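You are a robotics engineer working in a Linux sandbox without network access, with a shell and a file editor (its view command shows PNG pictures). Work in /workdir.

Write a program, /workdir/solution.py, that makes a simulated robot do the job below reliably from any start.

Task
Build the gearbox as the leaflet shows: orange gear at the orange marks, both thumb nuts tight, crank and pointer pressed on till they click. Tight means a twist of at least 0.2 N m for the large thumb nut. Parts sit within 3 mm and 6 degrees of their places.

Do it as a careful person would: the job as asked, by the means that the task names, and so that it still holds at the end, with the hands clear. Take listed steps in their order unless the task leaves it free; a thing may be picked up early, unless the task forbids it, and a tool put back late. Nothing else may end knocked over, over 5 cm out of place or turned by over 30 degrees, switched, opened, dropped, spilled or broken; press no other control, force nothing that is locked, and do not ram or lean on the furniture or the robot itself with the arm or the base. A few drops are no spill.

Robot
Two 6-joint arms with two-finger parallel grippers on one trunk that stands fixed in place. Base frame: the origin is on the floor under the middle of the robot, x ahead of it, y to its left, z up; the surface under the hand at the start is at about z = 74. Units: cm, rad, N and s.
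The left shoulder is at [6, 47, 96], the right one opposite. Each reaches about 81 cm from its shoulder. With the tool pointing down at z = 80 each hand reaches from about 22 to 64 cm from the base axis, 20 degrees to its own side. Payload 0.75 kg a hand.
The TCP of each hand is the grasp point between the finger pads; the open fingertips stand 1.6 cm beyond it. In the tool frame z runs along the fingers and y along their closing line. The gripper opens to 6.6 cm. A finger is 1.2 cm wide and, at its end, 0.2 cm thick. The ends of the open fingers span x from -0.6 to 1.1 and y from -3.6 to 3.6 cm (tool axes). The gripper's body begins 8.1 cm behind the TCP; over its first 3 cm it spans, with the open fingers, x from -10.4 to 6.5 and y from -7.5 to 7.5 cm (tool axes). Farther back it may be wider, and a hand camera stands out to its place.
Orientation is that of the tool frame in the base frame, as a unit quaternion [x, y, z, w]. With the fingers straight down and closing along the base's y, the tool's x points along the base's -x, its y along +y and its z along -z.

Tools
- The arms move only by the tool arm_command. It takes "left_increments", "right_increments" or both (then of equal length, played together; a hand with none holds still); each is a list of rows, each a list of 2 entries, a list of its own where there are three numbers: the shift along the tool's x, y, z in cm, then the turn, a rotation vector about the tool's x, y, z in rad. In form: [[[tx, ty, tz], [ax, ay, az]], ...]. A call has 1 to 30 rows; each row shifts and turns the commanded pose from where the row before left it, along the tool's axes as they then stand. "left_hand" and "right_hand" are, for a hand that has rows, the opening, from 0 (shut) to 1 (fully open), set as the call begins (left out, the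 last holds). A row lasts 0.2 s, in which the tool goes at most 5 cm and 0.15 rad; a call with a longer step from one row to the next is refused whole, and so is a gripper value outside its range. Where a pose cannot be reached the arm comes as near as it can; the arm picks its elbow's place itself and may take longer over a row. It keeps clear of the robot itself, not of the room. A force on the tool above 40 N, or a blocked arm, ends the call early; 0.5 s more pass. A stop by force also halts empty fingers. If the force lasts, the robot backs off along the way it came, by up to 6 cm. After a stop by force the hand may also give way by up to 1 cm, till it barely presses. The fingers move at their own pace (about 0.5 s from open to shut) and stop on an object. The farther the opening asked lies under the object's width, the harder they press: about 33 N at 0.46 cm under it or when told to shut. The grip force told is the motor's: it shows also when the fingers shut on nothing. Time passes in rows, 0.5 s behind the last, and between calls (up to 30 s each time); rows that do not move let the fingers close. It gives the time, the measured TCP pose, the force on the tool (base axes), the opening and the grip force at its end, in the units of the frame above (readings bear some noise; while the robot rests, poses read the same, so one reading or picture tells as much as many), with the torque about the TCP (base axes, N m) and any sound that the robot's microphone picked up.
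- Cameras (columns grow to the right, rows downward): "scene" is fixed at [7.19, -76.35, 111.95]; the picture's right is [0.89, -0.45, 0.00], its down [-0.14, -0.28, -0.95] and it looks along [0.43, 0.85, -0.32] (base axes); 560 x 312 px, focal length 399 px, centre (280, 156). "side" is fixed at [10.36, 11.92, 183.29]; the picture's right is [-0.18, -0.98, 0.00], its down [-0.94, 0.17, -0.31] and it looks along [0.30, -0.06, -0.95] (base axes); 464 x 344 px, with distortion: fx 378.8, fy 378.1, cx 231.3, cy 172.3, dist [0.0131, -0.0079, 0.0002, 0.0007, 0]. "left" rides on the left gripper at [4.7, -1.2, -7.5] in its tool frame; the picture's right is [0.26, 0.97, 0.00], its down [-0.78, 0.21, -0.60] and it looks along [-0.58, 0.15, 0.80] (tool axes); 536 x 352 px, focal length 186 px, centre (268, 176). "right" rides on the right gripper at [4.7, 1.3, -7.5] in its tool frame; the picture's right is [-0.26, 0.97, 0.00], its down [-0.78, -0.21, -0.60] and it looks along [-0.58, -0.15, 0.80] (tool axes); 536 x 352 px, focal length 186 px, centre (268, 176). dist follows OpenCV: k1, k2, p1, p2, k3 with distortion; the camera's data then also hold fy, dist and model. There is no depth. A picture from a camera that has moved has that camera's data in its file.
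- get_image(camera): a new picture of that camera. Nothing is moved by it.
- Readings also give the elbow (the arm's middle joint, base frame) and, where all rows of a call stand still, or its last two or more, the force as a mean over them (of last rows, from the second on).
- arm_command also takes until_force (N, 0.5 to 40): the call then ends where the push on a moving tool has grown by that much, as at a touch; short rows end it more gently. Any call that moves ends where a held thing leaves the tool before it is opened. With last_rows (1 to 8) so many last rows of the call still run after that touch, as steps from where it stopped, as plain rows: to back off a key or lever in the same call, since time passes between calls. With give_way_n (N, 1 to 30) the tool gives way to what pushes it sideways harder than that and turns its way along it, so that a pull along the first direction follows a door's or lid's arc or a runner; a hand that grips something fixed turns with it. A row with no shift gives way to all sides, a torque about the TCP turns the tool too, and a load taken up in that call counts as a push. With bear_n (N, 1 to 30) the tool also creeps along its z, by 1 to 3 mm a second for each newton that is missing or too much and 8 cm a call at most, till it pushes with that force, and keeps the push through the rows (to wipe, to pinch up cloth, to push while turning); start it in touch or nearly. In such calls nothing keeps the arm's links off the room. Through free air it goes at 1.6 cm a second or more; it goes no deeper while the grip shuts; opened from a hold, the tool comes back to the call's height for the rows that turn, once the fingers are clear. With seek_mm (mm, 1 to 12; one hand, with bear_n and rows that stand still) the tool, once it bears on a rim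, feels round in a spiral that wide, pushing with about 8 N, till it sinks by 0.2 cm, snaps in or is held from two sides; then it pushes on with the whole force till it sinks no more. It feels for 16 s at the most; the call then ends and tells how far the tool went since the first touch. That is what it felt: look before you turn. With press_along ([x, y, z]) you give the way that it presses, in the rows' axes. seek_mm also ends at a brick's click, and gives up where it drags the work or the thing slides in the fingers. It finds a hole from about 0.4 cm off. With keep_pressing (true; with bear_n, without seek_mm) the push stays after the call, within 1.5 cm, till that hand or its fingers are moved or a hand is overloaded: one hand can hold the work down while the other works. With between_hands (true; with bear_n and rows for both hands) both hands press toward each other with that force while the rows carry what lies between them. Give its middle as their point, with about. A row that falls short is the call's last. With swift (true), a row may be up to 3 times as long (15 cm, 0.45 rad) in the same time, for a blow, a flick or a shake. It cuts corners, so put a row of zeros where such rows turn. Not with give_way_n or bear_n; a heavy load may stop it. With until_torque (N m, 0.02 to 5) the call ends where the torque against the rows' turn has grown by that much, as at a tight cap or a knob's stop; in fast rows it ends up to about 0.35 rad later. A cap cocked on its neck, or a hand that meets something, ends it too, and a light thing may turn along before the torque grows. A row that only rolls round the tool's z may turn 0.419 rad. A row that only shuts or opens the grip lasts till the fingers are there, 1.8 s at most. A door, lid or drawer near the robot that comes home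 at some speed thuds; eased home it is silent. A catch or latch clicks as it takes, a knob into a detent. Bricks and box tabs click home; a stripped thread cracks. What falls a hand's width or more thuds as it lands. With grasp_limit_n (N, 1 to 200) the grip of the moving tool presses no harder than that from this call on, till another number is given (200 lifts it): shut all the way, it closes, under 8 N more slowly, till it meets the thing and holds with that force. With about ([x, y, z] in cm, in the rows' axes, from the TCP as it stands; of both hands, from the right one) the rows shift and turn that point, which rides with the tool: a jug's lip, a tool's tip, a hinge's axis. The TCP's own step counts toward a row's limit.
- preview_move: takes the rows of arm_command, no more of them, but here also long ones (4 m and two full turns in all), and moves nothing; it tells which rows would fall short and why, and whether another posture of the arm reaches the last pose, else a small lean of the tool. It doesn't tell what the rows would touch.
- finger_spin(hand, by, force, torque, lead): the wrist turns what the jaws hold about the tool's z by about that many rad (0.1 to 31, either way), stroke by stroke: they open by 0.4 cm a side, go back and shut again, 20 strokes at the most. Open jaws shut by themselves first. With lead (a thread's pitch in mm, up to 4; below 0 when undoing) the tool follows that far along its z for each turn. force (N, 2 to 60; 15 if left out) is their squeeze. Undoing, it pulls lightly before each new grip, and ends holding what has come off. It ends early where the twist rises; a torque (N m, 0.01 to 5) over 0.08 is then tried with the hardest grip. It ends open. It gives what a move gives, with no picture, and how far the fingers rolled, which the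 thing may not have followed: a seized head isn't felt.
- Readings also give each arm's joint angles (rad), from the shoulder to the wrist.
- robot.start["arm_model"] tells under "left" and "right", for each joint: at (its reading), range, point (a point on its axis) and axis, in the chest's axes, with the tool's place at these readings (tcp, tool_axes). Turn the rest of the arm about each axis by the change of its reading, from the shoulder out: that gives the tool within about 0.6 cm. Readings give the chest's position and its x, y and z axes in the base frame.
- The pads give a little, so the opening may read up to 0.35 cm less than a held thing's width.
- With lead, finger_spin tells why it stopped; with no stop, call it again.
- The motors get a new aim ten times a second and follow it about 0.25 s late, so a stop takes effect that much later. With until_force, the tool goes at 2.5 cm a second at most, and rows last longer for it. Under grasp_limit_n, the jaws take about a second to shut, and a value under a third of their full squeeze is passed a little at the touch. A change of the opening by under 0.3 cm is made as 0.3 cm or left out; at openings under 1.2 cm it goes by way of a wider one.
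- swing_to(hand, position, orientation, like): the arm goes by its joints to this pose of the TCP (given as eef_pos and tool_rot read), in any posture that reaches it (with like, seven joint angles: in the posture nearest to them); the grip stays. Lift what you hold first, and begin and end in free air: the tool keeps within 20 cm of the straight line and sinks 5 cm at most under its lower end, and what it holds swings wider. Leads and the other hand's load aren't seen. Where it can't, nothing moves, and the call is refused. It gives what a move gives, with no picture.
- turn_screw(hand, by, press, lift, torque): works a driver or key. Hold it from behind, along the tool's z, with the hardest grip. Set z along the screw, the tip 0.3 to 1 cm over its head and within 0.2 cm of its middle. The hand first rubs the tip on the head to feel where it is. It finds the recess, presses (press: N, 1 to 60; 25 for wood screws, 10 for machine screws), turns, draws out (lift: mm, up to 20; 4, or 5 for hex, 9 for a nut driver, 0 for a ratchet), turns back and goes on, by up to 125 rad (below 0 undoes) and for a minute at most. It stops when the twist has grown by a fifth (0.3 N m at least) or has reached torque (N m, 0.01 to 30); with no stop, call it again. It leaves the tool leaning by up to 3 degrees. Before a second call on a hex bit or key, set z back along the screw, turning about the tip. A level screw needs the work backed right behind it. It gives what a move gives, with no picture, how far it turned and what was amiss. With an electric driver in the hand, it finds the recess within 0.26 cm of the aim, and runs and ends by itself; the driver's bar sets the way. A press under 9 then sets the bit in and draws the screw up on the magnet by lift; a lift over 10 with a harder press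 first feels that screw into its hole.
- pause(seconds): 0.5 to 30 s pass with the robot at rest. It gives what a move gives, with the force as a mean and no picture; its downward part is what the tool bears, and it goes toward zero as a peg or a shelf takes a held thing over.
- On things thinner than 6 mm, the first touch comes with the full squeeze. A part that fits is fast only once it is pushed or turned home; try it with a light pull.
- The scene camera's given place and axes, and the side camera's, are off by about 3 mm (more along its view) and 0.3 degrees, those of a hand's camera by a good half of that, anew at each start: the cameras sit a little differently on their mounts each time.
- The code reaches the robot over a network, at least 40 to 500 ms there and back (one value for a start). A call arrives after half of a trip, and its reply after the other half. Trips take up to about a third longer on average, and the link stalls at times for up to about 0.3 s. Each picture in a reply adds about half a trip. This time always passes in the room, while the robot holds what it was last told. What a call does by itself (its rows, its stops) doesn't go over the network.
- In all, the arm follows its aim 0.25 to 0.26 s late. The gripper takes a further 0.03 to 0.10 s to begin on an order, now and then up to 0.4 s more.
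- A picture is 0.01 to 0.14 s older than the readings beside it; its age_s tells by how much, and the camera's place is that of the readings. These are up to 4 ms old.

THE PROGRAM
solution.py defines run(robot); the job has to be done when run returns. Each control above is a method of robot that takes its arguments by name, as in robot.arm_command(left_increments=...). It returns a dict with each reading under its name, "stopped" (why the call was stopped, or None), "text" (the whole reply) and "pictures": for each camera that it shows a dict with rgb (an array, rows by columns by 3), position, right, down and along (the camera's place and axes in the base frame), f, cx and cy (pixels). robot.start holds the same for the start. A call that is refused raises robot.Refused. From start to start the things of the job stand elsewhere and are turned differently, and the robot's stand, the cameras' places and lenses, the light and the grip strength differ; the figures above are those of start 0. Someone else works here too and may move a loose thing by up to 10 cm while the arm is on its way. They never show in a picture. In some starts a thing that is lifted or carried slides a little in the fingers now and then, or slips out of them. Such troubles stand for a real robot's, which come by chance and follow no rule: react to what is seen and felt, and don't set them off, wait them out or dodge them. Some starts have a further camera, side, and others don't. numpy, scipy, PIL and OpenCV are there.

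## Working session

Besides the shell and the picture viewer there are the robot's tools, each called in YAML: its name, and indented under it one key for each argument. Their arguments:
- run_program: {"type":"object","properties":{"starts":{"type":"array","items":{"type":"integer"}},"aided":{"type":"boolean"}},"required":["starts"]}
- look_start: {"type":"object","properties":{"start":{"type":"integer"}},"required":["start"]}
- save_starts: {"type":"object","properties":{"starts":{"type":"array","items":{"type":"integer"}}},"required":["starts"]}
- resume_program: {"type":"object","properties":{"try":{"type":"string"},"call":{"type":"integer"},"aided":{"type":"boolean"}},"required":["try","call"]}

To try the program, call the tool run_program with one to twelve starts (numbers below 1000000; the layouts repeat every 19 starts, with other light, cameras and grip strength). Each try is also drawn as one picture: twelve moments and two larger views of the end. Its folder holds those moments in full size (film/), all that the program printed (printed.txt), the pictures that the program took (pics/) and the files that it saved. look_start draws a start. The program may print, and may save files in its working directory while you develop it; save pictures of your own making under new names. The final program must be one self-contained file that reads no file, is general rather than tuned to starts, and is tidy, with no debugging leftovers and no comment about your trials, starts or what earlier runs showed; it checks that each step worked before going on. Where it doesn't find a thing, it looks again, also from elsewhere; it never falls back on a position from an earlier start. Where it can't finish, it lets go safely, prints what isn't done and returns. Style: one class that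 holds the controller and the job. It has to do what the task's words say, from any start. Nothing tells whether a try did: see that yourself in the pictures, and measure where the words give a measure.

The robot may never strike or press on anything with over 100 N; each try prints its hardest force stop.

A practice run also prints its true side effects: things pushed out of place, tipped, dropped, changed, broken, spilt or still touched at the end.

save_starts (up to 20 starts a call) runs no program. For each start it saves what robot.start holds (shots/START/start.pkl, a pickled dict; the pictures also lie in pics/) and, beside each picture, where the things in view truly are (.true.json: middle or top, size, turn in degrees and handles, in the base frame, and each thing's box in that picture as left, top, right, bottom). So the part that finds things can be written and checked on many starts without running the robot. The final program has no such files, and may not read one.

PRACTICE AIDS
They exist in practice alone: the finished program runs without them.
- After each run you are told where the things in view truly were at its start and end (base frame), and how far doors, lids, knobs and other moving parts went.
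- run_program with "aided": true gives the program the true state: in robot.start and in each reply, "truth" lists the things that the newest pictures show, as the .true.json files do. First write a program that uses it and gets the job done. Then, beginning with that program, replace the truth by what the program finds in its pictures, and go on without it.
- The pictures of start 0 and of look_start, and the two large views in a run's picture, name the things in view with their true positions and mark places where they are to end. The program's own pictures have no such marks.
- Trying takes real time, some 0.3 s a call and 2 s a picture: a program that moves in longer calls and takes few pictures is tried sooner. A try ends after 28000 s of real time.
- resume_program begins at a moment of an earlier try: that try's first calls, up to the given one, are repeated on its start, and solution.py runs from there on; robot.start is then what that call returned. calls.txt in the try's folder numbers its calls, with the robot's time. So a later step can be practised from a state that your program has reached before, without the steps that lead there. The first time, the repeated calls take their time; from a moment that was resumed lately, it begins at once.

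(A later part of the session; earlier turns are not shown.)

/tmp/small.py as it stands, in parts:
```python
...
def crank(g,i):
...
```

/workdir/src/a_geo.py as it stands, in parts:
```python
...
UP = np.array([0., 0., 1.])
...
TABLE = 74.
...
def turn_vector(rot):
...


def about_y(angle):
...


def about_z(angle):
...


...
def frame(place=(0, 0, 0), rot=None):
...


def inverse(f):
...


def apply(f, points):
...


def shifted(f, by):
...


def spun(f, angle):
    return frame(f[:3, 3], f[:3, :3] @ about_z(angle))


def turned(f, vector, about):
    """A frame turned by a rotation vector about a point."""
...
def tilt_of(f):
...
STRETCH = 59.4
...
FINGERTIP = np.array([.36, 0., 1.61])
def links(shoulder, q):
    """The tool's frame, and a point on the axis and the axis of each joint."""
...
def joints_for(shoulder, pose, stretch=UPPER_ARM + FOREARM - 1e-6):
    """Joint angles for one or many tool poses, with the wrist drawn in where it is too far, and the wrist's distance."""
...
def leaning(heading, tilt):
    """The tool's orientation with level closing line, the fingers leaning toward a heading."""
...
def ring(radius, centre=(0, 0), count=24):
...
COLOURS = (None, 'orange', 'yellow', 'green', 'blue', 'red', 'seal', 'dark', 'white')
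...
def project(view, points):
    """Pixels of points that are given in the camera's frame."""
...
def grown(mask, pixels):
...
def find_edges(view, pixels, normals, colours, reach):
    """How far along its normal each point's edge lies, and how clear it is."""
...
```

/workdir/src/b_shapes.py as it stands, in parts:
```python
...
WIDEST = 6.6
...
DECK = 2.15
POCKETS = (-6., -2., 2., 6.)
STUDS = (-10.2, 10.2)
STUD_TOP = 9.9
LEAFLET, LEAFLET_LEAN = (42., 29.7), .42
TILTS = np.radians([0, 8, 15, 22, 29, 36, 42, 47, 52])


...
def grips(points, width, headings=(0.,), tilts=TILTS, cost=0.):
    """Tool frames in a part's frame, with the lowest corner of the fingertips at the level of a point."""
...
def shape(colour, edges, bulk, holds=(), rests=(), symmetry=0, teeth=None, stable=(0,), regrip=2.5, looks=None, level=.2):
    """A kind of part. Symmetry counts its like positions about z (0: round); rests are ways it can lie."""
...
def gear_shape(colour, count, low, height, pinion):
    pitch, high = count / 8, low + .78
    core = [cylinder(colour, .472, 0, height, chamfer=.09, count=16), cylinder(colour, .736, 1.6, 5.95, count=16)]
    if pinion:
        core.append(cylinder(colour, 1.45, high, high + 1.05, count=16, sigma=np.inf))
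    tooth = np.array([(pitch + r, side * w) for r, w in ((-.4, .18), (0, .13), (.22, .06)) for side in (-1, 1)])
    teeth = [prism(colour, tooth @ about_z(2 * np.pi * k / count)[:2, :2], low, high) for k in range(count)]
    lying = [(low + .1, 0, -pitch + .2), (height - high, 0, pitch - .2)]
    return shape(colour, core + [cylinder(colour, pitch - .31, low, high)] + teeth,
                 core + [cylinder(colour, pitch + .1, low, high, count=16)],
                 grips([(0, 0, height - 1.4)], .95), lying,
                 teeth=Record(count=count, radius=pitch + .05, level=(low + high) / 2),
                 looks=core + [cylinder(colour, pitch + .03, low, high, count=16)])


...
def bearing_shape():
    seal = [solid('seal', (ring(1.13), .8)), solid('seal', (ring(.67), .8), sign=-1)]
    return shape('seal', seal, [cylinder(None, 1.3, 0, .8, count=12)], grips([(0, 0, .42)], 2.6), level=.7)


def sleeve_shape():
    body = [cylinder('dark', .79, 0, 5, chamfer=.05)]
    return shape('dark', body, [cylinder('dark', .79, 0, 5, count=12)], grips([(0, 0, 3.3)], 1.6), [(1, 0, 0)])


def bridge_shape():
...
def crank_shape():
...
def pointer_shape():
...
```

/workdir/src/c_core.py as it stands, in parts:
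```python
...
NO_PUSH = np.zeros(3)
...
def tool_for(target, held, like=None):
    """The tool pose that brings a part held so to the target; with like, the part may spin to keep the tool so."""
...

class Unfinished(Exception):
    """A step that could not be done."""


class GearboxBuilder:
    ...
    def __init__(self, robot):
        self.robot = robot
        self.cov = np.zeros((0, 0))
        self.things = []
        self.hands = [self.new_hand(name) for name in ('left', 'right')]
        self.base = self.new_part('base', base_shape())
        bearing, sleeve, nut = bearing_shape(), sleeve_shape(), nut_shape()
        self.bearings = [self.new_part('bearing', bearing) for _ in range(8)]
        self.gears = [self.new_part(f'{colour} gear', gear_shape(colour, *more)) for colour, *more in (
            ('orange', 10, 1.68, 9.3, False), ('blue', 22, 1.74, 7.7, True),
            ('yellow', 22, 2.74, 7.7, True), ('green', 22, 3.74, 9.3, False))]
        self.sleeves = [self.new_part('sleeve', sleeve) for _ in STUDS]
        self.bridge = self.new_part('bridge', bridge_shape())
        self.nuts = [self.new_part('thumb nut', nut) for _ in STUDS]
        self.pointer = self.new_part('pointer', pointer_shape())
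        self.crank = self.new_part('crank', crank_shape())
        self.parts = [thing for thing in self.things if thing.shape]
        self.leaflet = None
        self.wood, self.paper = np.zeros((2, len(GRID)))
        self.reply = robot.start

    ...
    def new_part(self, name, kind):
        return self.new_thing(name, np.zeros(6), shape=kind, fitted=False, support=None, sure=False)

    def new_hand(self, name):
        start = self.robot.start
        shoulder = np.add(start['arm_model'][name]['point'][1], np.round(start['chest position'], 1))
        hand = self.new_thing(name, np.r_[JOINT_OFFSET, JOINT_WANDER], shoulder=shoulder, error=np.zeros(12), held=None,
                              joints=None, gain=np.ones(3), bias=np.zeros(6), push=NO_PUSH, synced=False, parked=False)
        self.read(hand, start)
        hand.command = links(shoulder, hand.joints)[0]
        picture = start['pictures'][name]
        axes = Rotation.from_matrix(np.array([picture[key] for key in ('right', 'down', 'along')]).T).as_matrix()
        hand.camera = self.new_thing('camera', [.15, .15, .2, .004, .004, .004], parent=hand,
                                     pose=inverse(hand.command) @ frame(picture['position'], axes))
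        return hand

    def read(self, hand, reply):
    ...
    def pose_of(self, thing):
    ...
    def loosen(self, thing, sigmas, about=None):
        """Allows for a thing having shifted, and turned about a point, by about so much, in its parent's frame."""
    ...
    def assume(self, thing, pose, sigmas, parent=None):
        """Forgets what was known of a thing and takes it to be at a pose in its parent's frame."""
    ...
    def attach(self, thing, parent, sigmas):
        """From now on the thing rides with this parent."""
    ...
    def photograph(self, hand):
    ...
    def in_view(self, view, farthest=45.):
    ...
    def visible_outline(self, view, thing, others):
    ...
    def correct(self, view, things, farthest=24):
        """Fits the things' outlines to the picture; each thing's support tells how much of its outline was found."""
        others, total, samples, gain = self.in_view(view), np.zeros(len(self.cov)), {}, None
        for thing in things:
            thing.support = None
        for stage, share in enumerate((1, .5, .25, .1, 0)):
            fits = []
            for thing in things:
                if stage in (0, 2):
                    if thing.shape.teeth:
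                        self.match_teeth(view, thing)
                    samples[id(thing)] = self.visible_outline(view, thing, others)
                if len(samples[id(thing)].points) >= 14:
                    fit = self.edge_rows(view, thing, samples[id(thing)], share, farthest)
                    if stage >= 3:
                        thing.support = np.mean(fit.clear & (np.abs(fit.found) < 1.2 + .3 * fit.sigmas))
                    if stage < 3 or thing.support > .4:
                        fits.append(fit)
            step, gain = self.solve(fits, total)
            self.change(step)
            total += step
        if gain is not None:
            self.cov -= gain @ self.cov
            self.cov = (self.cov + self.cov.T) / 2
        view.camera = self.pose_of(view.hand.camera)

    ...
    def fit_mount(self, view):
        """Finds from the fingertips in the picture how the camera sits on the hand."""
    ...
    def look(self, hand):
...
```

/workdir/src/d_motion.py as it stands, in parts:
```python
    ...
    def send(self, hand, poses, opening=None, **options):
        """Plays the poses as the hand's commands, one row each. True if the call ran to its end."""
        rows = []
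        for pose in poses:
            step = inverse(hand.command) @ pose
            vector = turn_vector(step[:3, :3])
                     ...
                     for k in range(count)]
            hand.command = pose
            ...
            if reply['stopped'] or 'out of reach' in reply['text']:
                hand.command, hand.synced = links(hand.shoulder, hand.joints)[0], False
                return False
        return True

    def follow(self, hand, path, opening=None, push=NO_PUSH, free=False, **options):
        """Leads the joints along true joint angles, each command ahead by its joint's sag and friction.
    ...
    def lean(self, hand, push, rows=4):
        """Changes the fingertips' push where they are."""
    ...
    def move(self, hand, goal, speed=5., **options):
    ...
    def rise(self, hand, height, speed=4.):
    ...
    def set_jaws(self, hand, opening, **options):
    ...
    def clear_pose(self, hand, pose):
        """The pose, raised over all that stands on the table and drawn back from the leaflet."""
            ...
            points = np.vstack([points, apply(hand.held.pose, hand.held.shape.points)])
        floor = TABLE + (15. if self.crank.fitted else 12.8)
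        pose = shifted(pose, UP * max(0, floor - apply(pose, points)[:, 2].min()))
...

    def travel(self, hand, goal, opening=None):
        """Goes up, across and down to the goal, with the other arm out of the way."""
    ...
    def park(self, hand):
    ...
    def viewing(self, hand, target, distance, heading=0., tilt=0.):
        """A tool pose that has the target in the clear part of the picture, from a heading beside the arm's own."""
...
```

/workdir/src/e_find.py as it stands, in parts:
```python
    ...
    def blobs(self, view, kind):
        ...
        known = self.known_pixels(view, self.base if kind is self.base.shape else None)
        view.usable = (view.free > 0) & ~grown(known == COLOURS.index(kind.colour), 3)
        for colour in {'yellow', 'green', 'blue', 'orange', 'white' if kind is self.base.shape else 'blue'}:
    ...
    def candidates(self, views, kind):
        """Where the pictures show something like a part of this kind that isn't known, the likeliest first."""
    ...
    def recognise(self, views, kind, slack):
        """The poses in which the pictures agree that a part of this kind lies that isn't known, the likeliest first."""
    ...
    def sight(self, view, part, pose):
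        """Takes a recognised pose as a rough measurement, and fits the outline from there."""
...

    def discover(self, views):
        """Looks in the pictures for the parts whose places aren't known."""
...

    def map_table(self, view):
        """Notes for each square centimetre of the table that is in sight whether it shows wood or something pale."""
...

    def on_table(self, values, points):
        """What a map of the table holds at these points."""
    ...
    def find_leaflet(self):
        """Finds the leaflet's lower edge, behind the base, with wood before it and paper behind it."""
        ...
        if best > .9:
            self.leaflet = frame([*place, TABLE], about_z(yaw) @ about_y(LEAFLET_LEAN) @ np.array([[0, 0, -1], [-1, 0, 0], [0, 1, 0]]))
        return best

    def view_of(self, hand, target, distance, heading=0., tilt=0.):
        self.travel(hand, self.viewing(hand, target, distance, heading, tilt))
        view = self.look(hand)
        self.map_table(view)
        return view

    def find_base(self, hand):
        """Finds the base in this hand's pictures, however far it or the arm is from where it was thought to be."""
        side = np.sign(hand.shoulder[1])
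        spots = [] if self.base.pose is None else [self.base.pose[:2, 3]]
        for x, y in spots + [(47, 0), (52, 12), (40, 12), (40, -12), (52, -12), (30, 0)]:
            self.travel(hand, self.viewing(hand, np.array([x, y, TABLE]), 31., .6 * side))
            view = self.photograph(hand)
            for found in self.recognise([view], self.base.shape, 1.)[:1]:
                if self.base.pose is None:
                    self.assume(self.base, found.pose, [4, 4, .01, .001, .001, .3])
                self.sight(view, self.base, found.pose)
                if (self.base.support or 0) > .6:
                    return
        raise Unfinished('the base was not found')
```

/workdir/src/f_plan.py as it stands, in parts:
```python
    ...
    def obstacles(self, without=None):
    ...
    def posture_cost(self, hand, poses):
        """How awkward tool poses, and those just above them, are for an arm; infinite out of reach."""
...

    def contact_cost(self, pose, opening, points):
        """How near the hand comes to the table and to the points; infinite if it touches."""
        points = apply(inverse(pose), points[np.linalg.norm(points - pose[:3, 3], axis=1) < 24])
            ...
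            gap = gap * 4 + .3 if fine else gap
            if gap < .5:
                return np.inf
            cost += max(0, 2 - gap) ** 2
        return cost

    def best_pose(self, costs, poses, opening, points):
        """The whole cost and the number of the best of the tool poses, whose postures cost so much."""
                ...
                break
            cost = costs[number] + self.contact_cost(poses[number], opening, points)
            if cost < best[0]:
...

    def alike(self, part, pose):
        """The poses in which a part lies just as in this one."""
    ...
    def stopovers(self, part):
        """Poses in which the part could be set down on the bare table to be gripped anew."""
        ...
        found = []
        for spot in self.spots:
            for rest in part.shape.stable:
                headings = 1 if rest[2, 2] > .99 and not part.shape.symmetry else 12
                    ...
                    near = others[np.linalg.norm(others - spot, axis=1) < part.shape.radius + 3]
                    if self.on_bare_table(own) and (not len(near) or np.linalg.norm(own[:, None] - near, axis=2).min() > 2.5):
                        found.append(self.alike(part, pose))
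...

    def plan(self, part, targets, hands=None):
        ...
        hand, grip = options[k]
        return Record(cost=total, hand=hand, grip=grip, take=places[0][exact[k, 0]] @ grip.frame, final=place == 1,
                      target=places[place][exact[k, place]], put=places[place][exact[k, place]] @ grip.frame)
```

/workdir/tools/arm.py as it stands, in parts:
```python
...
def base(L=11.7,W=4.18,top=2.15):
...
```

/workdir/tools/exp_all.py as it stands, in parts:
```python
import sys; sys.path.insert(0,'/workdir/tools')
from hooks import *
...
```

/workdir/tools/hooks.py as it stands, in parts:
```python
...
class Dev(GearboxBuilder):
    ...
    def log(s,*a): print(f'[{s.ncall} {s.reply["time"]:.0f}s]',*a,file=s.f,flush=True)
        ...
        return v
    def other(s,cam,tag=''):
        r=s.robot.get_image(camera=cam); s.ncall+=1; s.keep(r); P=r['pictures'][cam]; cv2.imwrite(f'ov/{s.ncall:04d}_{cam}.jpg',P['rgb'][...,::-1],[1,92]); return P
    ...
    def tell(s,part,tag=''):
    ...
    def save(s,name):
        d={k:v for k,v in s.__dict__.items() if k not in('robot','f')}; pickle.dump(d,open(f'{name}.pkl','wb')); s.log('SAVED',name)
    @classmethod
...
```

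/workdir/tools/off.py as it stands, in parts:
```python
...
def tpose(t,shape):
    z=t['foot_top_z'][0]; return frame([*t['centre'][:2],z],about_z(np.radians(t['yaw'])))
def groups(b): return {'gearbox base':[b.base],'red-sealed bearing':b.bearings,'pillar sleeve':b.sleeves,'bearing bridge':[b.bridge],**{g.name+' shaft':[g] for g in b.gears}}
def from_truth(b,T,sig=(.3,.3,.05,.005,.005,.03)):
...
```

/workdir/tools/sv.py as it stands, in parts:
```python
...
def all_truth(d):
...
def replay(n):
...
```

```bash
cd /workdir && python - <<'EOF'
p='src/e_find.py'; s=open(p).read()
old=s[s.index('    def discover(self'):s.index('    def map_table(self')]
s=s.replace(old,'')
s=s.replace("view.usable = (view.free > 0) & ~grown(known == COLOURS.index(kind.colour), 3)",
 "view.usable = (view.free > 0) & ~grown((known > 0) & ((known != COLOURS.index('dark')) | (kind.colour == 'dark')), 3)")
old=s[s.index('    def view_of(self'):]
new='''    def view_of(self, hand, target, distance, heading=0., tilt=0.):
        self.travel(hand, self.clear_pose(hand, self.viewing(hand, target, distance, heading, tilt)))
        view = self.look(hand)
        self.map_table(view)
        return view

    def find_base(self, hand):
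        """Finds the base in this hand's pictures, however far it or the arm is from where it was thought to be."""
        spots = [] if self.base.pose is None else [self.base.pose[:2, 3]]
        for x, y in spots + [(47, 0), (52, 12), (40, 12), (40, -12), (52, -12), (30, 0)]:
            self.travel(hand, self.viewing(hand, np.array([x, y, TABLE]), 31., .6 * hand.side))
            view = self.photograph(hand)
            for found in self.recognise([view], self.base.shape, 1.)[:1]:
                if self.base.pose is None:
                    self.assume(self.base, found.pose, [4, 4, .01, .001, .001, .3])
                self.sight(view, self.base, found.pose)
                if (self.base.support or 0) > .6:
                    return
        raise Unfinished('the base was not found')

    def missing(self, kind=None):
        return [part for part in self.parts if part.pose is None and (kind is None or part.shape is kind)]

    def lose(self, part):
        part.last, part.pose, part.parent, part.seat = apply(self.pose_of(part), part.shape.centre), None, None, None

    def inspect(self, kind, place):
        """Looks at a place closely from two or three sides, and takes over the parts of a kind that it recognises."""
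        hand, views = self.hands[int(place[1] < 0)], []
        for heading, tilt in ((.6, .45), (-.6, .25), (0, -.15)):
            views.append(self.view_of(hand, place, 21., heading * hand.side, tilt))
            found = [one for one in self.recognise(views, kind, .4) if one.value > .6 and one.views > 1] if len(views) > 1 else []
            for part, one in zip(self.missing(kind), found):
                tilt = .03 if one.rests else .12
                self.assume(part, one.pose, [.25, .25, .25, tilt, tilt, .1])
                self.correct(views[-1], [part], 7)
                part.found = one
            if any(np.linalg.norm(one.centre - place) < kind.radius + 2 for one in found):
                return

    def search(self, spots, views=()):
        """Takes pictures of spots on the table, each from a heading, and inspects what looks like a missing part."""
        views = list(views)
        for x, y, heading in spots:
            hand = self.hands[int(y < 0)]
            views.append(self.view_of(hand, np.array([x, y, TABLE]), 31., heading * hand.side))
            del views[-1].maps, views[-1].rgb
        for kind in {id(part.shape): part.shape for part in self.missing()}.values():
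            for place in self.candidates(views, kind)[:len(self.missing(kind)) + 3]:
                known = [apply(self.pose_of(part), part.shape.centre) for part in self.parts if part.pose is not None]
                if self.missing(kind) and np.linalg.norm(known - place.centre, axis=1).min() > 2:
                    self.inspect(kind, place.centre)

    def survey(self, shift=0., views=()):
        spots = [(30, 8, .4), (46, 22, 0), (62, 22, 0), (66, 40, 0), (56, 58, .3), (45, 42, 0), (34, 58, .2), (24, 46, 0), (28, 32, .3)]
        self.search([(x + 5 * shift, y + 4 * shift if side > 0 else min(8 - y, -2) - 4 * shift, heading + .4 * shift)
                     for side in (1, -1) for x, y, heading in spots], views)

    def find_lost(self):
        """Looks for the parts that have gone from their places, near these places."""
        for part in self.missing():
            for reach in (0, 9):
                if part.pose is None and part.last is not None:
                    x, y = np.clip(part.last[:2], (24, -55), (66, 65))
                    self.search([(x - reach, y, .5), (x + reach, y, -.3), (x, y - reach, 0), (x, y + reach, .5)][:4 if reach else 2])
            part.last = None

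    def get_ready(self):
        """Learns how the cameras and joints sit, and where the base, the leaflet and the parts are."""
        views = []
        for hand in self.hands:
            self.park(hand)
            self.fit_mount(self.photograph(hand))
        for hand in self.hands[::-1]:
            self.find_base(hand)
            place = self.base.pose[:3, 3].copy()
            for ahead, distance, heading, tilt in ((14, 31, .6, .35), (0, 25, .9, .1), (0, 25, 0, 0), (0, 25, .5, .6)):
                views.append(self.view_of(hand, place + [ahead, 0, 0], distance, heading * hand.side, tilt))
                del views[-1].maps, views[-1].rgb
                if ahead:
                    self.find_leaflet()
        self.survey(views=views)
        self.find_leaflet()
'''
s=s.replace(old,new)
s=s.replace("            self.leaflet = frame([*place, TABLE], about_z(yaw) @ about_y(LEAFLET_LEAN) @ np.array([[0, 0, -1], [-1, 0, 0], [0, 1, 0]]))\n        return best\n","            self.leaflet = frame([*place, TABLE], about_z(yaw) @ about_y(LEAFLET_LEAN) @ np.array([[0, 0, -1], [-1, 0, 0], [0, 1, 0]]))\n")
open(p,'w').write(s)

p='src/c_core.py'; s=open(p).read()
s=s.replace("shape=kind, fitted=False, support=None, sure=False)","shape=kind, seat=None, support=None, last=None)")
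s=s.replace("shoulder=shoulder, error=np.zeros(12), held=None,\n                              joints=None,","shoulder=shoulder, side=np.sign(shoulder[1]),\n                              error=np.zeros(12), held=None, joints=None,")
old=s[s.index("        self.bearings = [self.new_part('bearing'"):s.index("        self.parts = [thing")]
new='''        self.gears = [self.new_part(f'{colour} gear', gear_shape(colour, *more)) for colour, *more in (
            ('orange', 10, 1.68, 9.3, False), ('blue', 22, 1.74, 7.7, True),
            ('yellow', 22, 2.74, 7.7, True), ('green', 22, 3.74, 9.3, False))]
        self.pointer = self.new_part('pointer', pointer_shape())
        self.crank = self.new_part('crank', crank_shape())
        self.sleeves = [self.new_part('sleeve', sleeve) for _ in STUDS]
        self.bridge = self.new_part('bridge', bridge_shape())
        self.nuts = [self.new_part('thumb nut', nut) for _ in STUDS]
        self.bearings = [self.new_part('bearing', bearing) for _ in range(8)]
'''
s=s.replace(old,new)
s=s.replace('''class Unfinished(Exception):
    """A step that could not be done."""
''','''class Setback(Exception):
    """Something went wrong that another attempt may put right."""


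class Unfinished(Exception):
    """A step could not be done."""
''')
s=s.replace('''                    if stage >= 3:
                        thing.support = np.mean(fit.clear & (np.abs(fit.found) < 1.2 + .3 * fit.sigmas))''','''                    if stage >= 3:
                        thing.support = np.mean(fit.clear & (np.abs(fit.found) < 1.2 + .3 * fit.sigmas))''')
open(p,'w').write(s)

p='src/d_motion.py'; s=open(p).read()
s=s.replace("(15. if self.crank.fitted else 12.8)","(12.8 if self.crank.seat is None else 15.)")
s=s.replace('''        side = np.sign(hand.shoulder[1])
        hand.parked = self.travel(hand, frame([hand.shoulder[0] + 24, side * 44, TABLE + 24], leaning(-.15 * side, 0)))''','''        hand.parked = self.travel(hand, frame([hand.shoulder[0] + 24, hand.side * 44, TABLE + 24], leaning(-.15 * hand.side, 0)))''')
s=s.replace('''                hand.command, hand.synced = links(hand.shoulder, hand.joints)[0], False
                return False''','''                hand.command, hand.synced = links(hand.shoulder, hand.joints)[0], False
                if hand.held and 'left the tool' in (reply['stopped'] or ''):
                    self.dropped(hand)
                return False''')
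open(p,'w').write(s)

p='src/b_shapes.py'; s=open(p).read()
s=s.replace("grips([(0, 0, .42)], 2.6), level=.7)","grips([(0, 0, .5)], 2.6), level=.7)")
s=s.replace("grips([(0, 0, height - 1.4)], .95), lying,","grips([(0, 0, height - 1.4)], .95, tilts=ANY_TILTS), lying, stable=[2 if count < 12 else 1],")
s=s.replace("grips([(0, 0, 3.3)], 1.6), [(1, 0, 0)])","grips([(0, 0, 3.3)], 1.6, tilts=ANY_TILTS), [(1, 0, 0)])")
s=s.replace("TILTS = np.radians([0, 8, 15, 22, 29, 36, 42, 47, 52])","TILTS = np.radians([0, 8, 15, 22, 29, 36, 42, 47, 52])\nANY_TILTS = np.r_[TILTS, np.radians([60, 70, 80, 95, 110, -25, -45, -60, -75, -95])]")
open(p,'w').write(s)

p='src/f_plan.py'; s=open(p).read()
s=s.replace('''        for spot in self.spots:
''','''        for spot in np.mgrid[22:64:5, -40:50:6].reshape(2, -1).T:
            if self.on_table(self.wood, ring(2, spot, 8)).min() < .3:
                continue
''')
s=s.replace("if self.on_bare_table(own) and (not","if self.on_table(self.wood, own).min() > .3 and (not")
s=s.replace('''        return Record(cost=total, hand=hand, grip=grip, take=places[0][exact[k, 0]] @ grip.frame, final=place == 1,
                      target=places[place][exact[k, place]], put=places[place][exact[k, place]] @ grip.frame)
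''','''        return Record(cost=total, hand=hand, grip=grip, take=places[0][exact[k, 0]] @ grip.frame, final=place == 1, targets=places[place])

    def plan_put(self, hand, targets):
        """The cost of the best of the targets for the held part, as it is held, and that target."""
        tools = targets @ inverse(hand.held.pose)
        cost, number = self.best_pose(self.posture_cost(hand, tools), tools, hand.opening + .9, self.obstacles(), touching=50.)
        return cost, None if number is None else targets[number]
''')
s=s.replace('''    def best_pose(self, costs, poses, opening, points):''','''    def best_pose(self, costs, poses, opening, points, touching=np.inf):''')
s=s.replace("cost = costs[number] + self.contact_cost(poses[number], opening, points)","cost = costs[number] + self.contact_cost(poses[number], opening, points, touching)")
s=s.replace('''    def contact_cost(self, pose, opening, points):
        """How near the hand comes to the table and to the points; infinite if it touches."""''','''    def contact_cost(self, pose, opening, points, touching):
        """How near the hand comes to the table and to the points; touching is the cost of fingertips that graze them."""''')
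s=s.replace('''            if gap < .5:
                return np.inf
            cost += max(0, 2 - gap) ** 2''','''            if gap < (-.7 if fine and touching < np.inf else .5):
                return np.inf
            cost += max(0, 2 - gap) ** 2''')
s=s.replace("touching=np.inf):","graze=0.):").replace("opening, points, touching)","opening, points, graze)").replace("touching=50.","graze=.3")
s=s.replace("touching is the cost of fingertips that graze them","infinite if it touches, or its fingertips more than graze them")
s=s.replace("if gap < (-.7 if fine and touching < np.inf else .5):","if gap < .5 - 4 * graze * fine:")
open(p,'w').write(s)
EOF
cat > src/g_hand.py <<'EOF'

    # ------------------------------------------------------------ handling

    def dropped(self, hand):
        part, hand.held = hand.held, None
        self.lose(part)
        raise Setback(f'the {part.name} slipped out of the fingers')

    def may_slide(self, hand, amount=1.):
        """Allows for the held part having slid and swivelled between the fingertips."""
        self.loosen(hand.held, amount * np.array([.06, .02, .06, .008, .035, .015]), FINGERTIP - .5 * UP)

    def may_have_moved(self, amount=1.):
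        """Allows for the base having been pushed along the table."""
        self.loosen(self.base, amount * np.array([.1, .1, 0, 0, 0, .01]))

    def refit(self, view, part, poses):
        """Starts the fit of a part's outline anew, from the likeliest of some poses."""
        others = self.in_view(view)

        def score(pose):
            part.pose = pose
            samples = self.visible_outline(view, part, others)
            if len(samples.points) < 14:
                return 0.
            pixels = project(view, apply(inverse(view.camera) @ self.pose_of(part), samples.points))
            found, clear = find_edges(view, pixels, samples.normals, samples.colours, 7)
            return np.mean((clear > .14) * np.exp(-(found / 5) ** 2))
        part.pose = max(poses, key=score)

    def check_hold(self, hand, amount=1.):
        """Looks at the held part, and finds it anew if it has slid or swivelled far between the fingertips."""
        part = hand.held
        if hand.opening < .4:
            self.dropped(hand)
        self.may_slide(hand, amount)
        view = self.look(hand)
        if part.support is not None and part.support < .6:
            down = -self.pose_of(hand)[2, :3] * [1, 0, 1]
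            self.refit(view, part, [shifted(turned(part.pose, [0, angle, 0], FINGERTIP - .5 * UP), slide * down)
                                    for slide in (0, .3, -.3) for angle in np.r_[0, np.arange(-.8, .81, .16 / part.shape.radius ** .5)]])
            self.may_slide(hand, 2.)
            self.correct(view, [part], 10)

    def steer(self, hand, goal, point, tolerance, tries=4, looks=True):
        """Moves until a point that rides on the tool is within a tolerance (x, y, z) of where goal() has it."""
        for _ in range(tries):
            self.move(hand, goal(), 4., free=True)
            if looks:
                self.check_hold(hand, .3) if hand.held else self.look(hand)
            if np.linalg.norm((apply(goal(), point) - apply(self.pose_of(hand), point)) / tolerance) < 1:
                return True
        return False

    def grasp_pose(self, part, plan):
        like = plan.take[:3, :3] if part.shape.symmetry == 0 else None
        poses = [tool_for(pose, inverse(plan.grip.frame), like) for pose in self.alike(part, self.pose_of(part))[:2]]
        return max(poses[:max(1, part.shape.symmetry)], key=lambda pose: np.trace(pose[:3, :3].T @ plan.take[:3, :3]))

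    def expect(self, hand, part):
        """Looks whether a part still lies where it was."""
        self.look(hand)
        if part.support is not None and part.support < .4:
            self.lose(part)
            raise Setback(f'the {part.name} is not where it was')

    def take(self, part, plan):
        hand, width = plan.hand, plan.grip.width
        above = lambda height: lambda: shifted(self.grasp_pose(part, plan), height * UP)
        self.travel(hand, above(5)(), min(WIDEST, width + (2. if part.shape.teeth else 1.1)))
        self.loosen(part, [.2, .2, .05, .01, .01, .02])
        self.expect(hand, part)
        self.steer(hand, above(2 if part.shape.teeth else 1.3), FINGERTIP, [.25, .25, .5])
        self.steer(hand, above(0), FINGERTIP, [.13, .13, .09], looks=False)
        self.expect(hand, part)
        if np.linalg.norm((above(0)() - self.pose_of(hand))[:3, 3] / [.17, .17, .12]) > 1:
            self.steer(hand, above(0), FINGERTIP, [.13, .13, .09], looks=False)
        self.set_jaws(hand, 0)
        if not width - .6 < hand.opening < width + .3:
            self.set_jaws(hand, min(WIDEST, max(width, hand.opening) + 1.1))
            self.rise(hand, 3.)
            self.lose(part)
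            raise Setback(f'the fingers missed the {part.name}')
        hand.held, part.seat = part, None
        self.attach(part, hand, [.04, .12, .04, .015, .02, .02])
        self.rise(hand, 2.5, 3.)
        self.check_hold(hand)

    def aim_at(self, hand, targets, parent=None):
        """Chooses among the targets, which ride with a parent, and returns how the held part is to be put there."""
        target = self.plan_put(hand, targets)[1]
        if target is None:
            return None
        return Record(hand=hand, part=hand.held, parent=parent, like=(target @ inverse(hand.held.pose))[:3, :3],
                      seat=target if parent is None else inverse(self.pose_of(parent)) @ target)

    def seat_of(self, put):
        return put.seat if put.parent is None else self.pose_of(put.parent) @ put.seat

    def carrying_pose(self, put, height, aside=np.zeros(3)):
        target = shifted(self.seat_of(put), height * UP + aside)
        return tool_for(target, put.part.pose, put.like if put.part.shape.symmetry == 0 else None)

    def height(self, put):
        return (self.pose_of(put.part) - self.seat_of(put))[2, 3]

    def carry(self, put, height, aside=np.zeros(3)):
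        self.travel(put.hand, self.carrying_pose(put, height, aside))
        self.check_hold(put.hand)

    def hover(self, put, height, tolerance=.08, tries=4, aside=lambda: np.zeros(3)):
        goal = lambda: self.carrying_pose(put, height, aside())
        return self.steer(put.hand, goal, put.part.pose[:3, 3], [tolerance, tolerance, .2], tries)

    def work(self, put, aim, twist, wiggle, force=2., turns=2):
        """Twists the held part to and fro and leads it round a small circle, under a light push."""
        hand, count = put.hand, 8 * turns
        start = shifted(aim, UP * ((self.pose_of(hand) - aim)[2, 3] - .04))
        middle, poses = apply(start, put.part.pose[:3, 3]), []
        for row in range(1, count + 2):
            phase, size = min(row, count) * np.pi / 4, wiggle * min(1, row / 4, max(0, count - row) / 3)
            poses.append(shifted(turned(start, twist * math.sin(phase) * UP, middle), size * np.array([math.cos(phase), math.sin(phase), 0])))
        path = joints_for(hand.shoulder, np.array(poses), STRETCH + .6)[0]
        hand.push = -force * UP
        self.follow(hand, path, push=hand.push)

    def lower(self, put, height, stride=.3, twist=0., wiggle=0., tries=3, aside=np.zeros(3)):
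        """Lowers the held part to a height over its seat, working it loose where it sticks. False if it stays stuck."""
        aim, level, stalls = self.carrying_pose(put, 0, aside), self.height(put), 0
        while True:
            level = max(height, level - stride)
            self.move(put.hand, shifted(aim, level * UP), max(1.5, 2 * stride))
            lag = self.height(put) - level
            if lag > .2 or lag > .1 and put.hand.force[2] > 4:
                if stalls == tries:
                    return False
                stalls += 1
                self.work(put, aim, twist, wiggle * stalls)
                level = self.height(put)
            elif level == height:
                return True

    def let_go(self, put, sigmas, about=None):
        hand = put.hand
        if hand.push.any():
            self.lean(hand, NO_PUSH, 2)
        hand.held = None
        self.attach(put.part, put.parent, np.zeros(6))
        self.loosen(put.part, sigmas, about)
        self.set_jaws(hand, min(WIDEST, hand.opening + 1.))

    def set_down(self, hand, targets=None):
        """Sets the held part down on the bare table, at one of the targets if that can be done."""
        put = None if targets is None else self.aim_at(hand, shifted_all(targets, .1))
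        if put is None:
            put = self.aim_at(hand, shifted_all(np.vstack(self.stopovers(hand.held)), .1))
        if put is None:
            raise Unfinished(f'there is no place to set the {hand.held.name} down')
        self.carry(put, 2.)
        self.hover(put, .6, .3, 2)
        self.lower(put, -.5, .25, tries=0)
        self.let_go(put, [.1, .1, .1, .04, .04, .04])
        self.rise(hand, 4.)
        self.expect(hand, put.part)
EOF
cat > src/h_job.py <<'EOF'

    # ------------------------------------------------------------ the job

    def offset(self, part, seat):
        """How far a part is from a seat on the base: sideways, in height and in tilt."""
        pose = inverse(self.pose_of(self.base) @ seat) @ self.pose_of(part)
        return np.linalg.norm(pose[:2, 3]), pose[2, 3], tilt_of(pose)

    def enter(self, put, mouth, depth, tries=3, aside=lambda: np.zeros(3), **options):
        """Brings the held part from above into the mouth of a hole or onto a pin, at a height over its seat."""
        for _ in range(tries):
            self.hover(put, mouth + .35, aside=aside)
            entered = self.lower(put, mouth - depth, aside=aside(), **options)
            self.may_have_moved(.5)
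            self.check_hold(put.hand)
            if entered and self.height(put) < mouth - depth / 2:
                return True
            self.rise(put.hand, mouth + .4 - self.height(put), 2.)
        return False

    def twist_home(self, put):
        """Twists a bearing down its pocket, as long as it sinks."""
        aim, idle = self.carrying_pose(put, 0), 0
        self.move(put.hand, shifted(aim, .38 * UP), 1.5)
        for _ in range(7):
            before = self.height(put)
            self.work(put, aim, .24, .1 * (before > .42) * (1 + idle))
            idle = idle + 1 if before - self.height(put) < .025 else 0
            if self.height(put) < .04 or idle > (self.height(put) > .15):
                break
        self.may_have_moved(.5)
        self.check_hold(put.hand)
        return self.height(put) < .22

    def fit_lower_bearing(self, put):
        self.carry(put, 2.2)
        for _ in range(3):
            self.hover(put, .85)
            if self.twist_home(put):
                break
            self.rise(put.hand, .8, 2.)
        self.let_go(put, [.05, .05, .08, .04, .04, 0])
        self.rise(put.hand, 1.5)

    def fit_gear(self, put):
        gear, across = put.part, self.pose_of(self.base)[:3, 1]
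        aside = 2.2 * across * np.sign(across @ (put.hand.shoulder - self.seat_of(put)[:3, 3]))
        self.carry(put, 3., aside)
        self.hover(put, 2.1, .25, 2, lambda: aside)
        for _ in range(2):
            if self.enter(put, 1.47, .45, wiggle=.09) and self.lower(put, .05, twist=.2, tries=5):
                break
        self.may_have_moved(.5)
        self.check_hold(put.hand)
        if self.height(put) > .9:
            raise Setback(f'the {gear.name} did not go into its bearing')
        self.let_go(put, [.04, .04, .1, .03, .03, .1], np.array([put.seat[0, 3], 0, DECK]))
        self.rise(put.hand, 2.5)

    def fit_sleeve(self, put):
        mouth = STUD_TOP - DECK
        self.carry(put, mouth + 2)
        if not self.enter(put, mouth, .7, wiggle=.09):
            raise Setback('the sleeve did not go over its stud')
        self.lower(put, .6, 1.8, wiggle=.1)
        self.lower(put, .1, wiggle=.1)
        self.may_have_moved(2.)
        self.let_go(put, np.zeros(6))
        self.assume(put.part, put.seat, [.03, .03, .1, .003, .003, 0], self.base)
        self.rise(put.hand, 4.)

    def fit_bridge(self, put):
        mouth = STUD_TOP - put.seat[2, 3]
        self.carry(put, mouth + 2.)
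        if not self.enter(put, mouth, .7, wiggle=.09, twist=.015):
            raise Setback('the bridge did not go over the studs')
        self.lower(put, .05, .5, wiggle=.1, twist=.015)
        self.may_have_moved()
        for gear in self.gears:
            self.loosen(gear, [.02, .02, .02, .015, .015, .05], np.array([gear.seat[0, 3], 0, DECK]))
        self.check_hold(put.hand)
        self.let_go(put, [.05, .05, .15, .02, .02, .005])
        self.rise(put.hand, 4.)

    def fit_upper_bearing(self, put):
        gear = min(self.gears, key=lambda gear: abs(gear.seat[0, 3] - put.seat[0, 3]))
        top = lambda: apply(self.pose_of(gear), [0, 0, gear.shape.points[:, 2].max()]) - self.seat_of(put)[:3, 3]
        aside = lambda: top() * [1, 1, 0]
        self.carry(put, top()[2] + 1.8)
        for _ in range(3):
            if not self.enter(put, top()[2], .42, aside=aside, wiggle=.09):
                raise Setback(f'the bearing did not go over the shaft of the {gear.name}')
            self.move(put.hand, self.carrying_pose(put, min(.75, self.height(put))), 2.)
            self.loosen(gear, [.02, .02, .02, .02, .02, .05], np.array([gear.seat[0, 3], 0, DECK]))
            self.check_hold(put.hand)
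            if self.twist_home(put):
                break
        self.let_go(put, [.05, .05, .08, .04, .04, 0])
        self.rise(put.hand, 1.5)

    def pick_up(self, parts, seat):
        """Takes one of the parts so that it can be put on a seat, with stops on the table where that needs another grip."""
        for _ in range(5):
            self.find_lost()
            for shift in (0, 1, -1):
                if all(part.pose is None or part.seat is not None for part in parts):
                    self.survey(shift)
            loose = [part for part in parts if part.pose is not None and part.seat is None]
            targets = lambda: np.array([self.pose_of(self.base) @ spun(seat, angle) for angle in self.spins(parts[0])])
            loose.sort(key=lambda part: np.linalg.norm((self.pose_of(part) - targets()[0])[:3, 3]))
            plans = ((part, self.plan(part, shifted_all(targets(), .2))) for part in loose)
            part, plan = next((pair for pair in plans if pair[1]), (None, None))
            if plan is None:
                raise Unfinished(f'no {parts[0].name} was found that can be taken')
            self.take(part, plan)
            put = self.aim_at(plan.hand, shifted_all(targets(), .2), self.base) if plan.final else None
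            if put:
                put.seat = shifted(put.seat, -.2 * UP)
                return put
            self.set_down(plan.hand, None if plan.final else plan.targets)
        raise Setback(f'no good grip was found on the {parts[0].name}')

    def spins(self, part):
        return (0, np.pi) if part is self.bridge else np.arange(24) * np.pi / 12

    def fit(self, parts, seat, insert):
        """Puts one of the parts on a seat and checks that it sits there, in several attempts if need be."""
        for _ in range(6):
            try:
                put = self.pick_up(parts, seat)
                insert(put)
                self.expect(put.hand, put.part)
                aside, height, tilt = self.offset(put.part, seat)
                if aside < .25 and height < .25 and tilt < .1:
                    put.part.seat = seat
                    return
            except Setback as setback:
                print(f'{setback}; trying again')
                for hand in self.hands:
                    if hand.held:
                        self.set_down(hand)
        raise Unfinished(f'the {parts[0].name} could not be fitted')

    def steps(self):
        at = lambda x, z: frame([x, 0, z])
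        return ([(self.bearings, at(x, 1.65), self.fit_lower_bearing) for x in POCKETS]
                + [([gear], at(x, 1.), self.fit_gear) for x, gear in zip(POCKETS, self.gears)]
                + [(self.sleeves, at(x, DECK), self.fit_sleeve) for x in STUDS]
                + [([self.bridge], at(0, 7.15), self.fit_bridge)]
                + [(self.bearings, at(x, 7.7), self.fit_upper_bearing) for x in POCKETS])

    def done(self, parts, seat):
        return any(part.seat is not None and np.allclose(part.seat, seat) for part in parts)
EOF
python - <<'EOF'
p='/workdir/src/a_geo.py'; s=open(p).read()
s=s.replace('''def spun(''','''def shifted_all(frames, height):
    return np.array([shifted(f, height * UP) for f in frames])


def spun(''')
open(p,'w').write(s)
p='/workdir/tools/hooks.py'; s=open(p).read()
s=s.replace('''    def other(s''','''    def inspect(s,kind,place):
        before=s.missing(kind); super().inspect(kind,place)
        s.log('INSPECT',before[0].name,place.round(1),'->',[(apply(s.pose_of(p),kind.centre).round(1).tolist(),round(np.degrees(tilt_of(p.pose))),round(p.found.value,2),p.found.rests,p.support and round(p.support,2)) for p in before if p.pose is not None].__repr__().replace('np.float64',''))
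    def take(s,part,plan):
        s.log('TAKE',part.name,plan.hand.name,'cost',round(plan.cost,2),'grip',np.degrees(plan.grip.tilt).round(),'final',plan.final,'at',apply(s.pose_of(part),part.shape.centre).round(1),'tilt',round(np.degrees(tilt_of(s.pose_of(part)))))
        super().take(part,plan); G=plan.grip.frame@part.pose; s.log('  in hand',G[:3,3].round(2),G[:2,2].round(2),'open',plan.hand.opening)
    def refit(s,view,part,poses):
        a=part.pose; super().refit(view,part,poses); s.log('  REFIT',part.name,(part.pose-a)[:3,3].round(2),np.degrees(turn_vector(part.pose[:3,:3]@a[:3,:3].T)).round())
    def work(s,put,aim,twist,wiggle,*a,**k):
        s.log('  work',twist,round(wiggle,2)); return super().work(put,aim,twist,wiggle,*a,**k)
    def lose(s,part): s.log('LOSE',part.name); super().lose(part)
    def let_go(s,put,*a,**k): s.tell(put.part,'RELEASE'); super().let_go(put,*a,**k)
    def run_steps(s,until=99):
        import traceback
        try:
            for k,(parts,seat,insert) in enumerate(s.steps()[:until]):
                if s.done(parts,seat): continue
                n=s.ncall; s.log('=== STEP',k,parts[0].name); s.fit(parts,seat,insert)
                s.tell([p for p in parts if p.seat is seat][0],f'DONE {k} in {s.ncall-n} calls'); s.save(f's{k+1}')
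        except Exception: s.log(traceback.format_exc()); print(traceback.format_exc()[-300:])
    def other(s''')
s=s.replace("s.log('SAVED',name)","s.log('SAVED',name,s.ncall)")
s=s.replace("d={k:v for k,v in s.__dict__.items() if k not in('robot','f')};","d={k:v for k,v in s.__dict__.items() if k not in('robot','f','raw')};")
open(p,'w').write(s)
EOF
cat > solution.py <<'EOF'
import sys; sys.path.insert(0,'/workdir/tools')
from hooks import *
def run(robot):
    b=Dev(robot); b.get_ready(); b.log('MISSING',[p.name for p in b.missing()])
    for p in b.parts:
        if p.pose is not None: b.tell(p)
    b.save('s0'); b.run_steps()
    print('real',time.time()-b.t0)
EOF
python - <<'EOF'
import sys; sys.path.insert(0,'/workdir/tools')
from sv import *
d,rb,b,V=replay(31)
for p in [b.gears[0],b.bridge,b.bearings[0]]:
    t=time.time(); print([ (o.value,o.views) for o in b.recognise(V[7:9] if p is not b.gears[0] else V[21:23],p.shape,1.)],time.time()-t)
T=all_truth(d); b.assume(b.bridge,tpose([t for t in T if t['name']=='bearing bridge'][0],None),np.ones(6)*.01)
t=time.time(); print(len(b.stopovers(b.bridge)),len(b.stopovers(b.gears[1])),len(b.stopovers(b.bearings[1])),time.time()-t)
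EOF
```

```text
[] 0.0021927356719970703
[(np.float64(0.8803065704992016), 2)] 0.4854543209075928
[(np.float64(0.8678999117380953), 2), (np.float64(0.8642062558958019), 2), (np.float64(0.8634072152914194), 2), (np.float64(0.8589792120766848), 2)] 0.23444104194641113
37 235 34 0.15259265899658203
```

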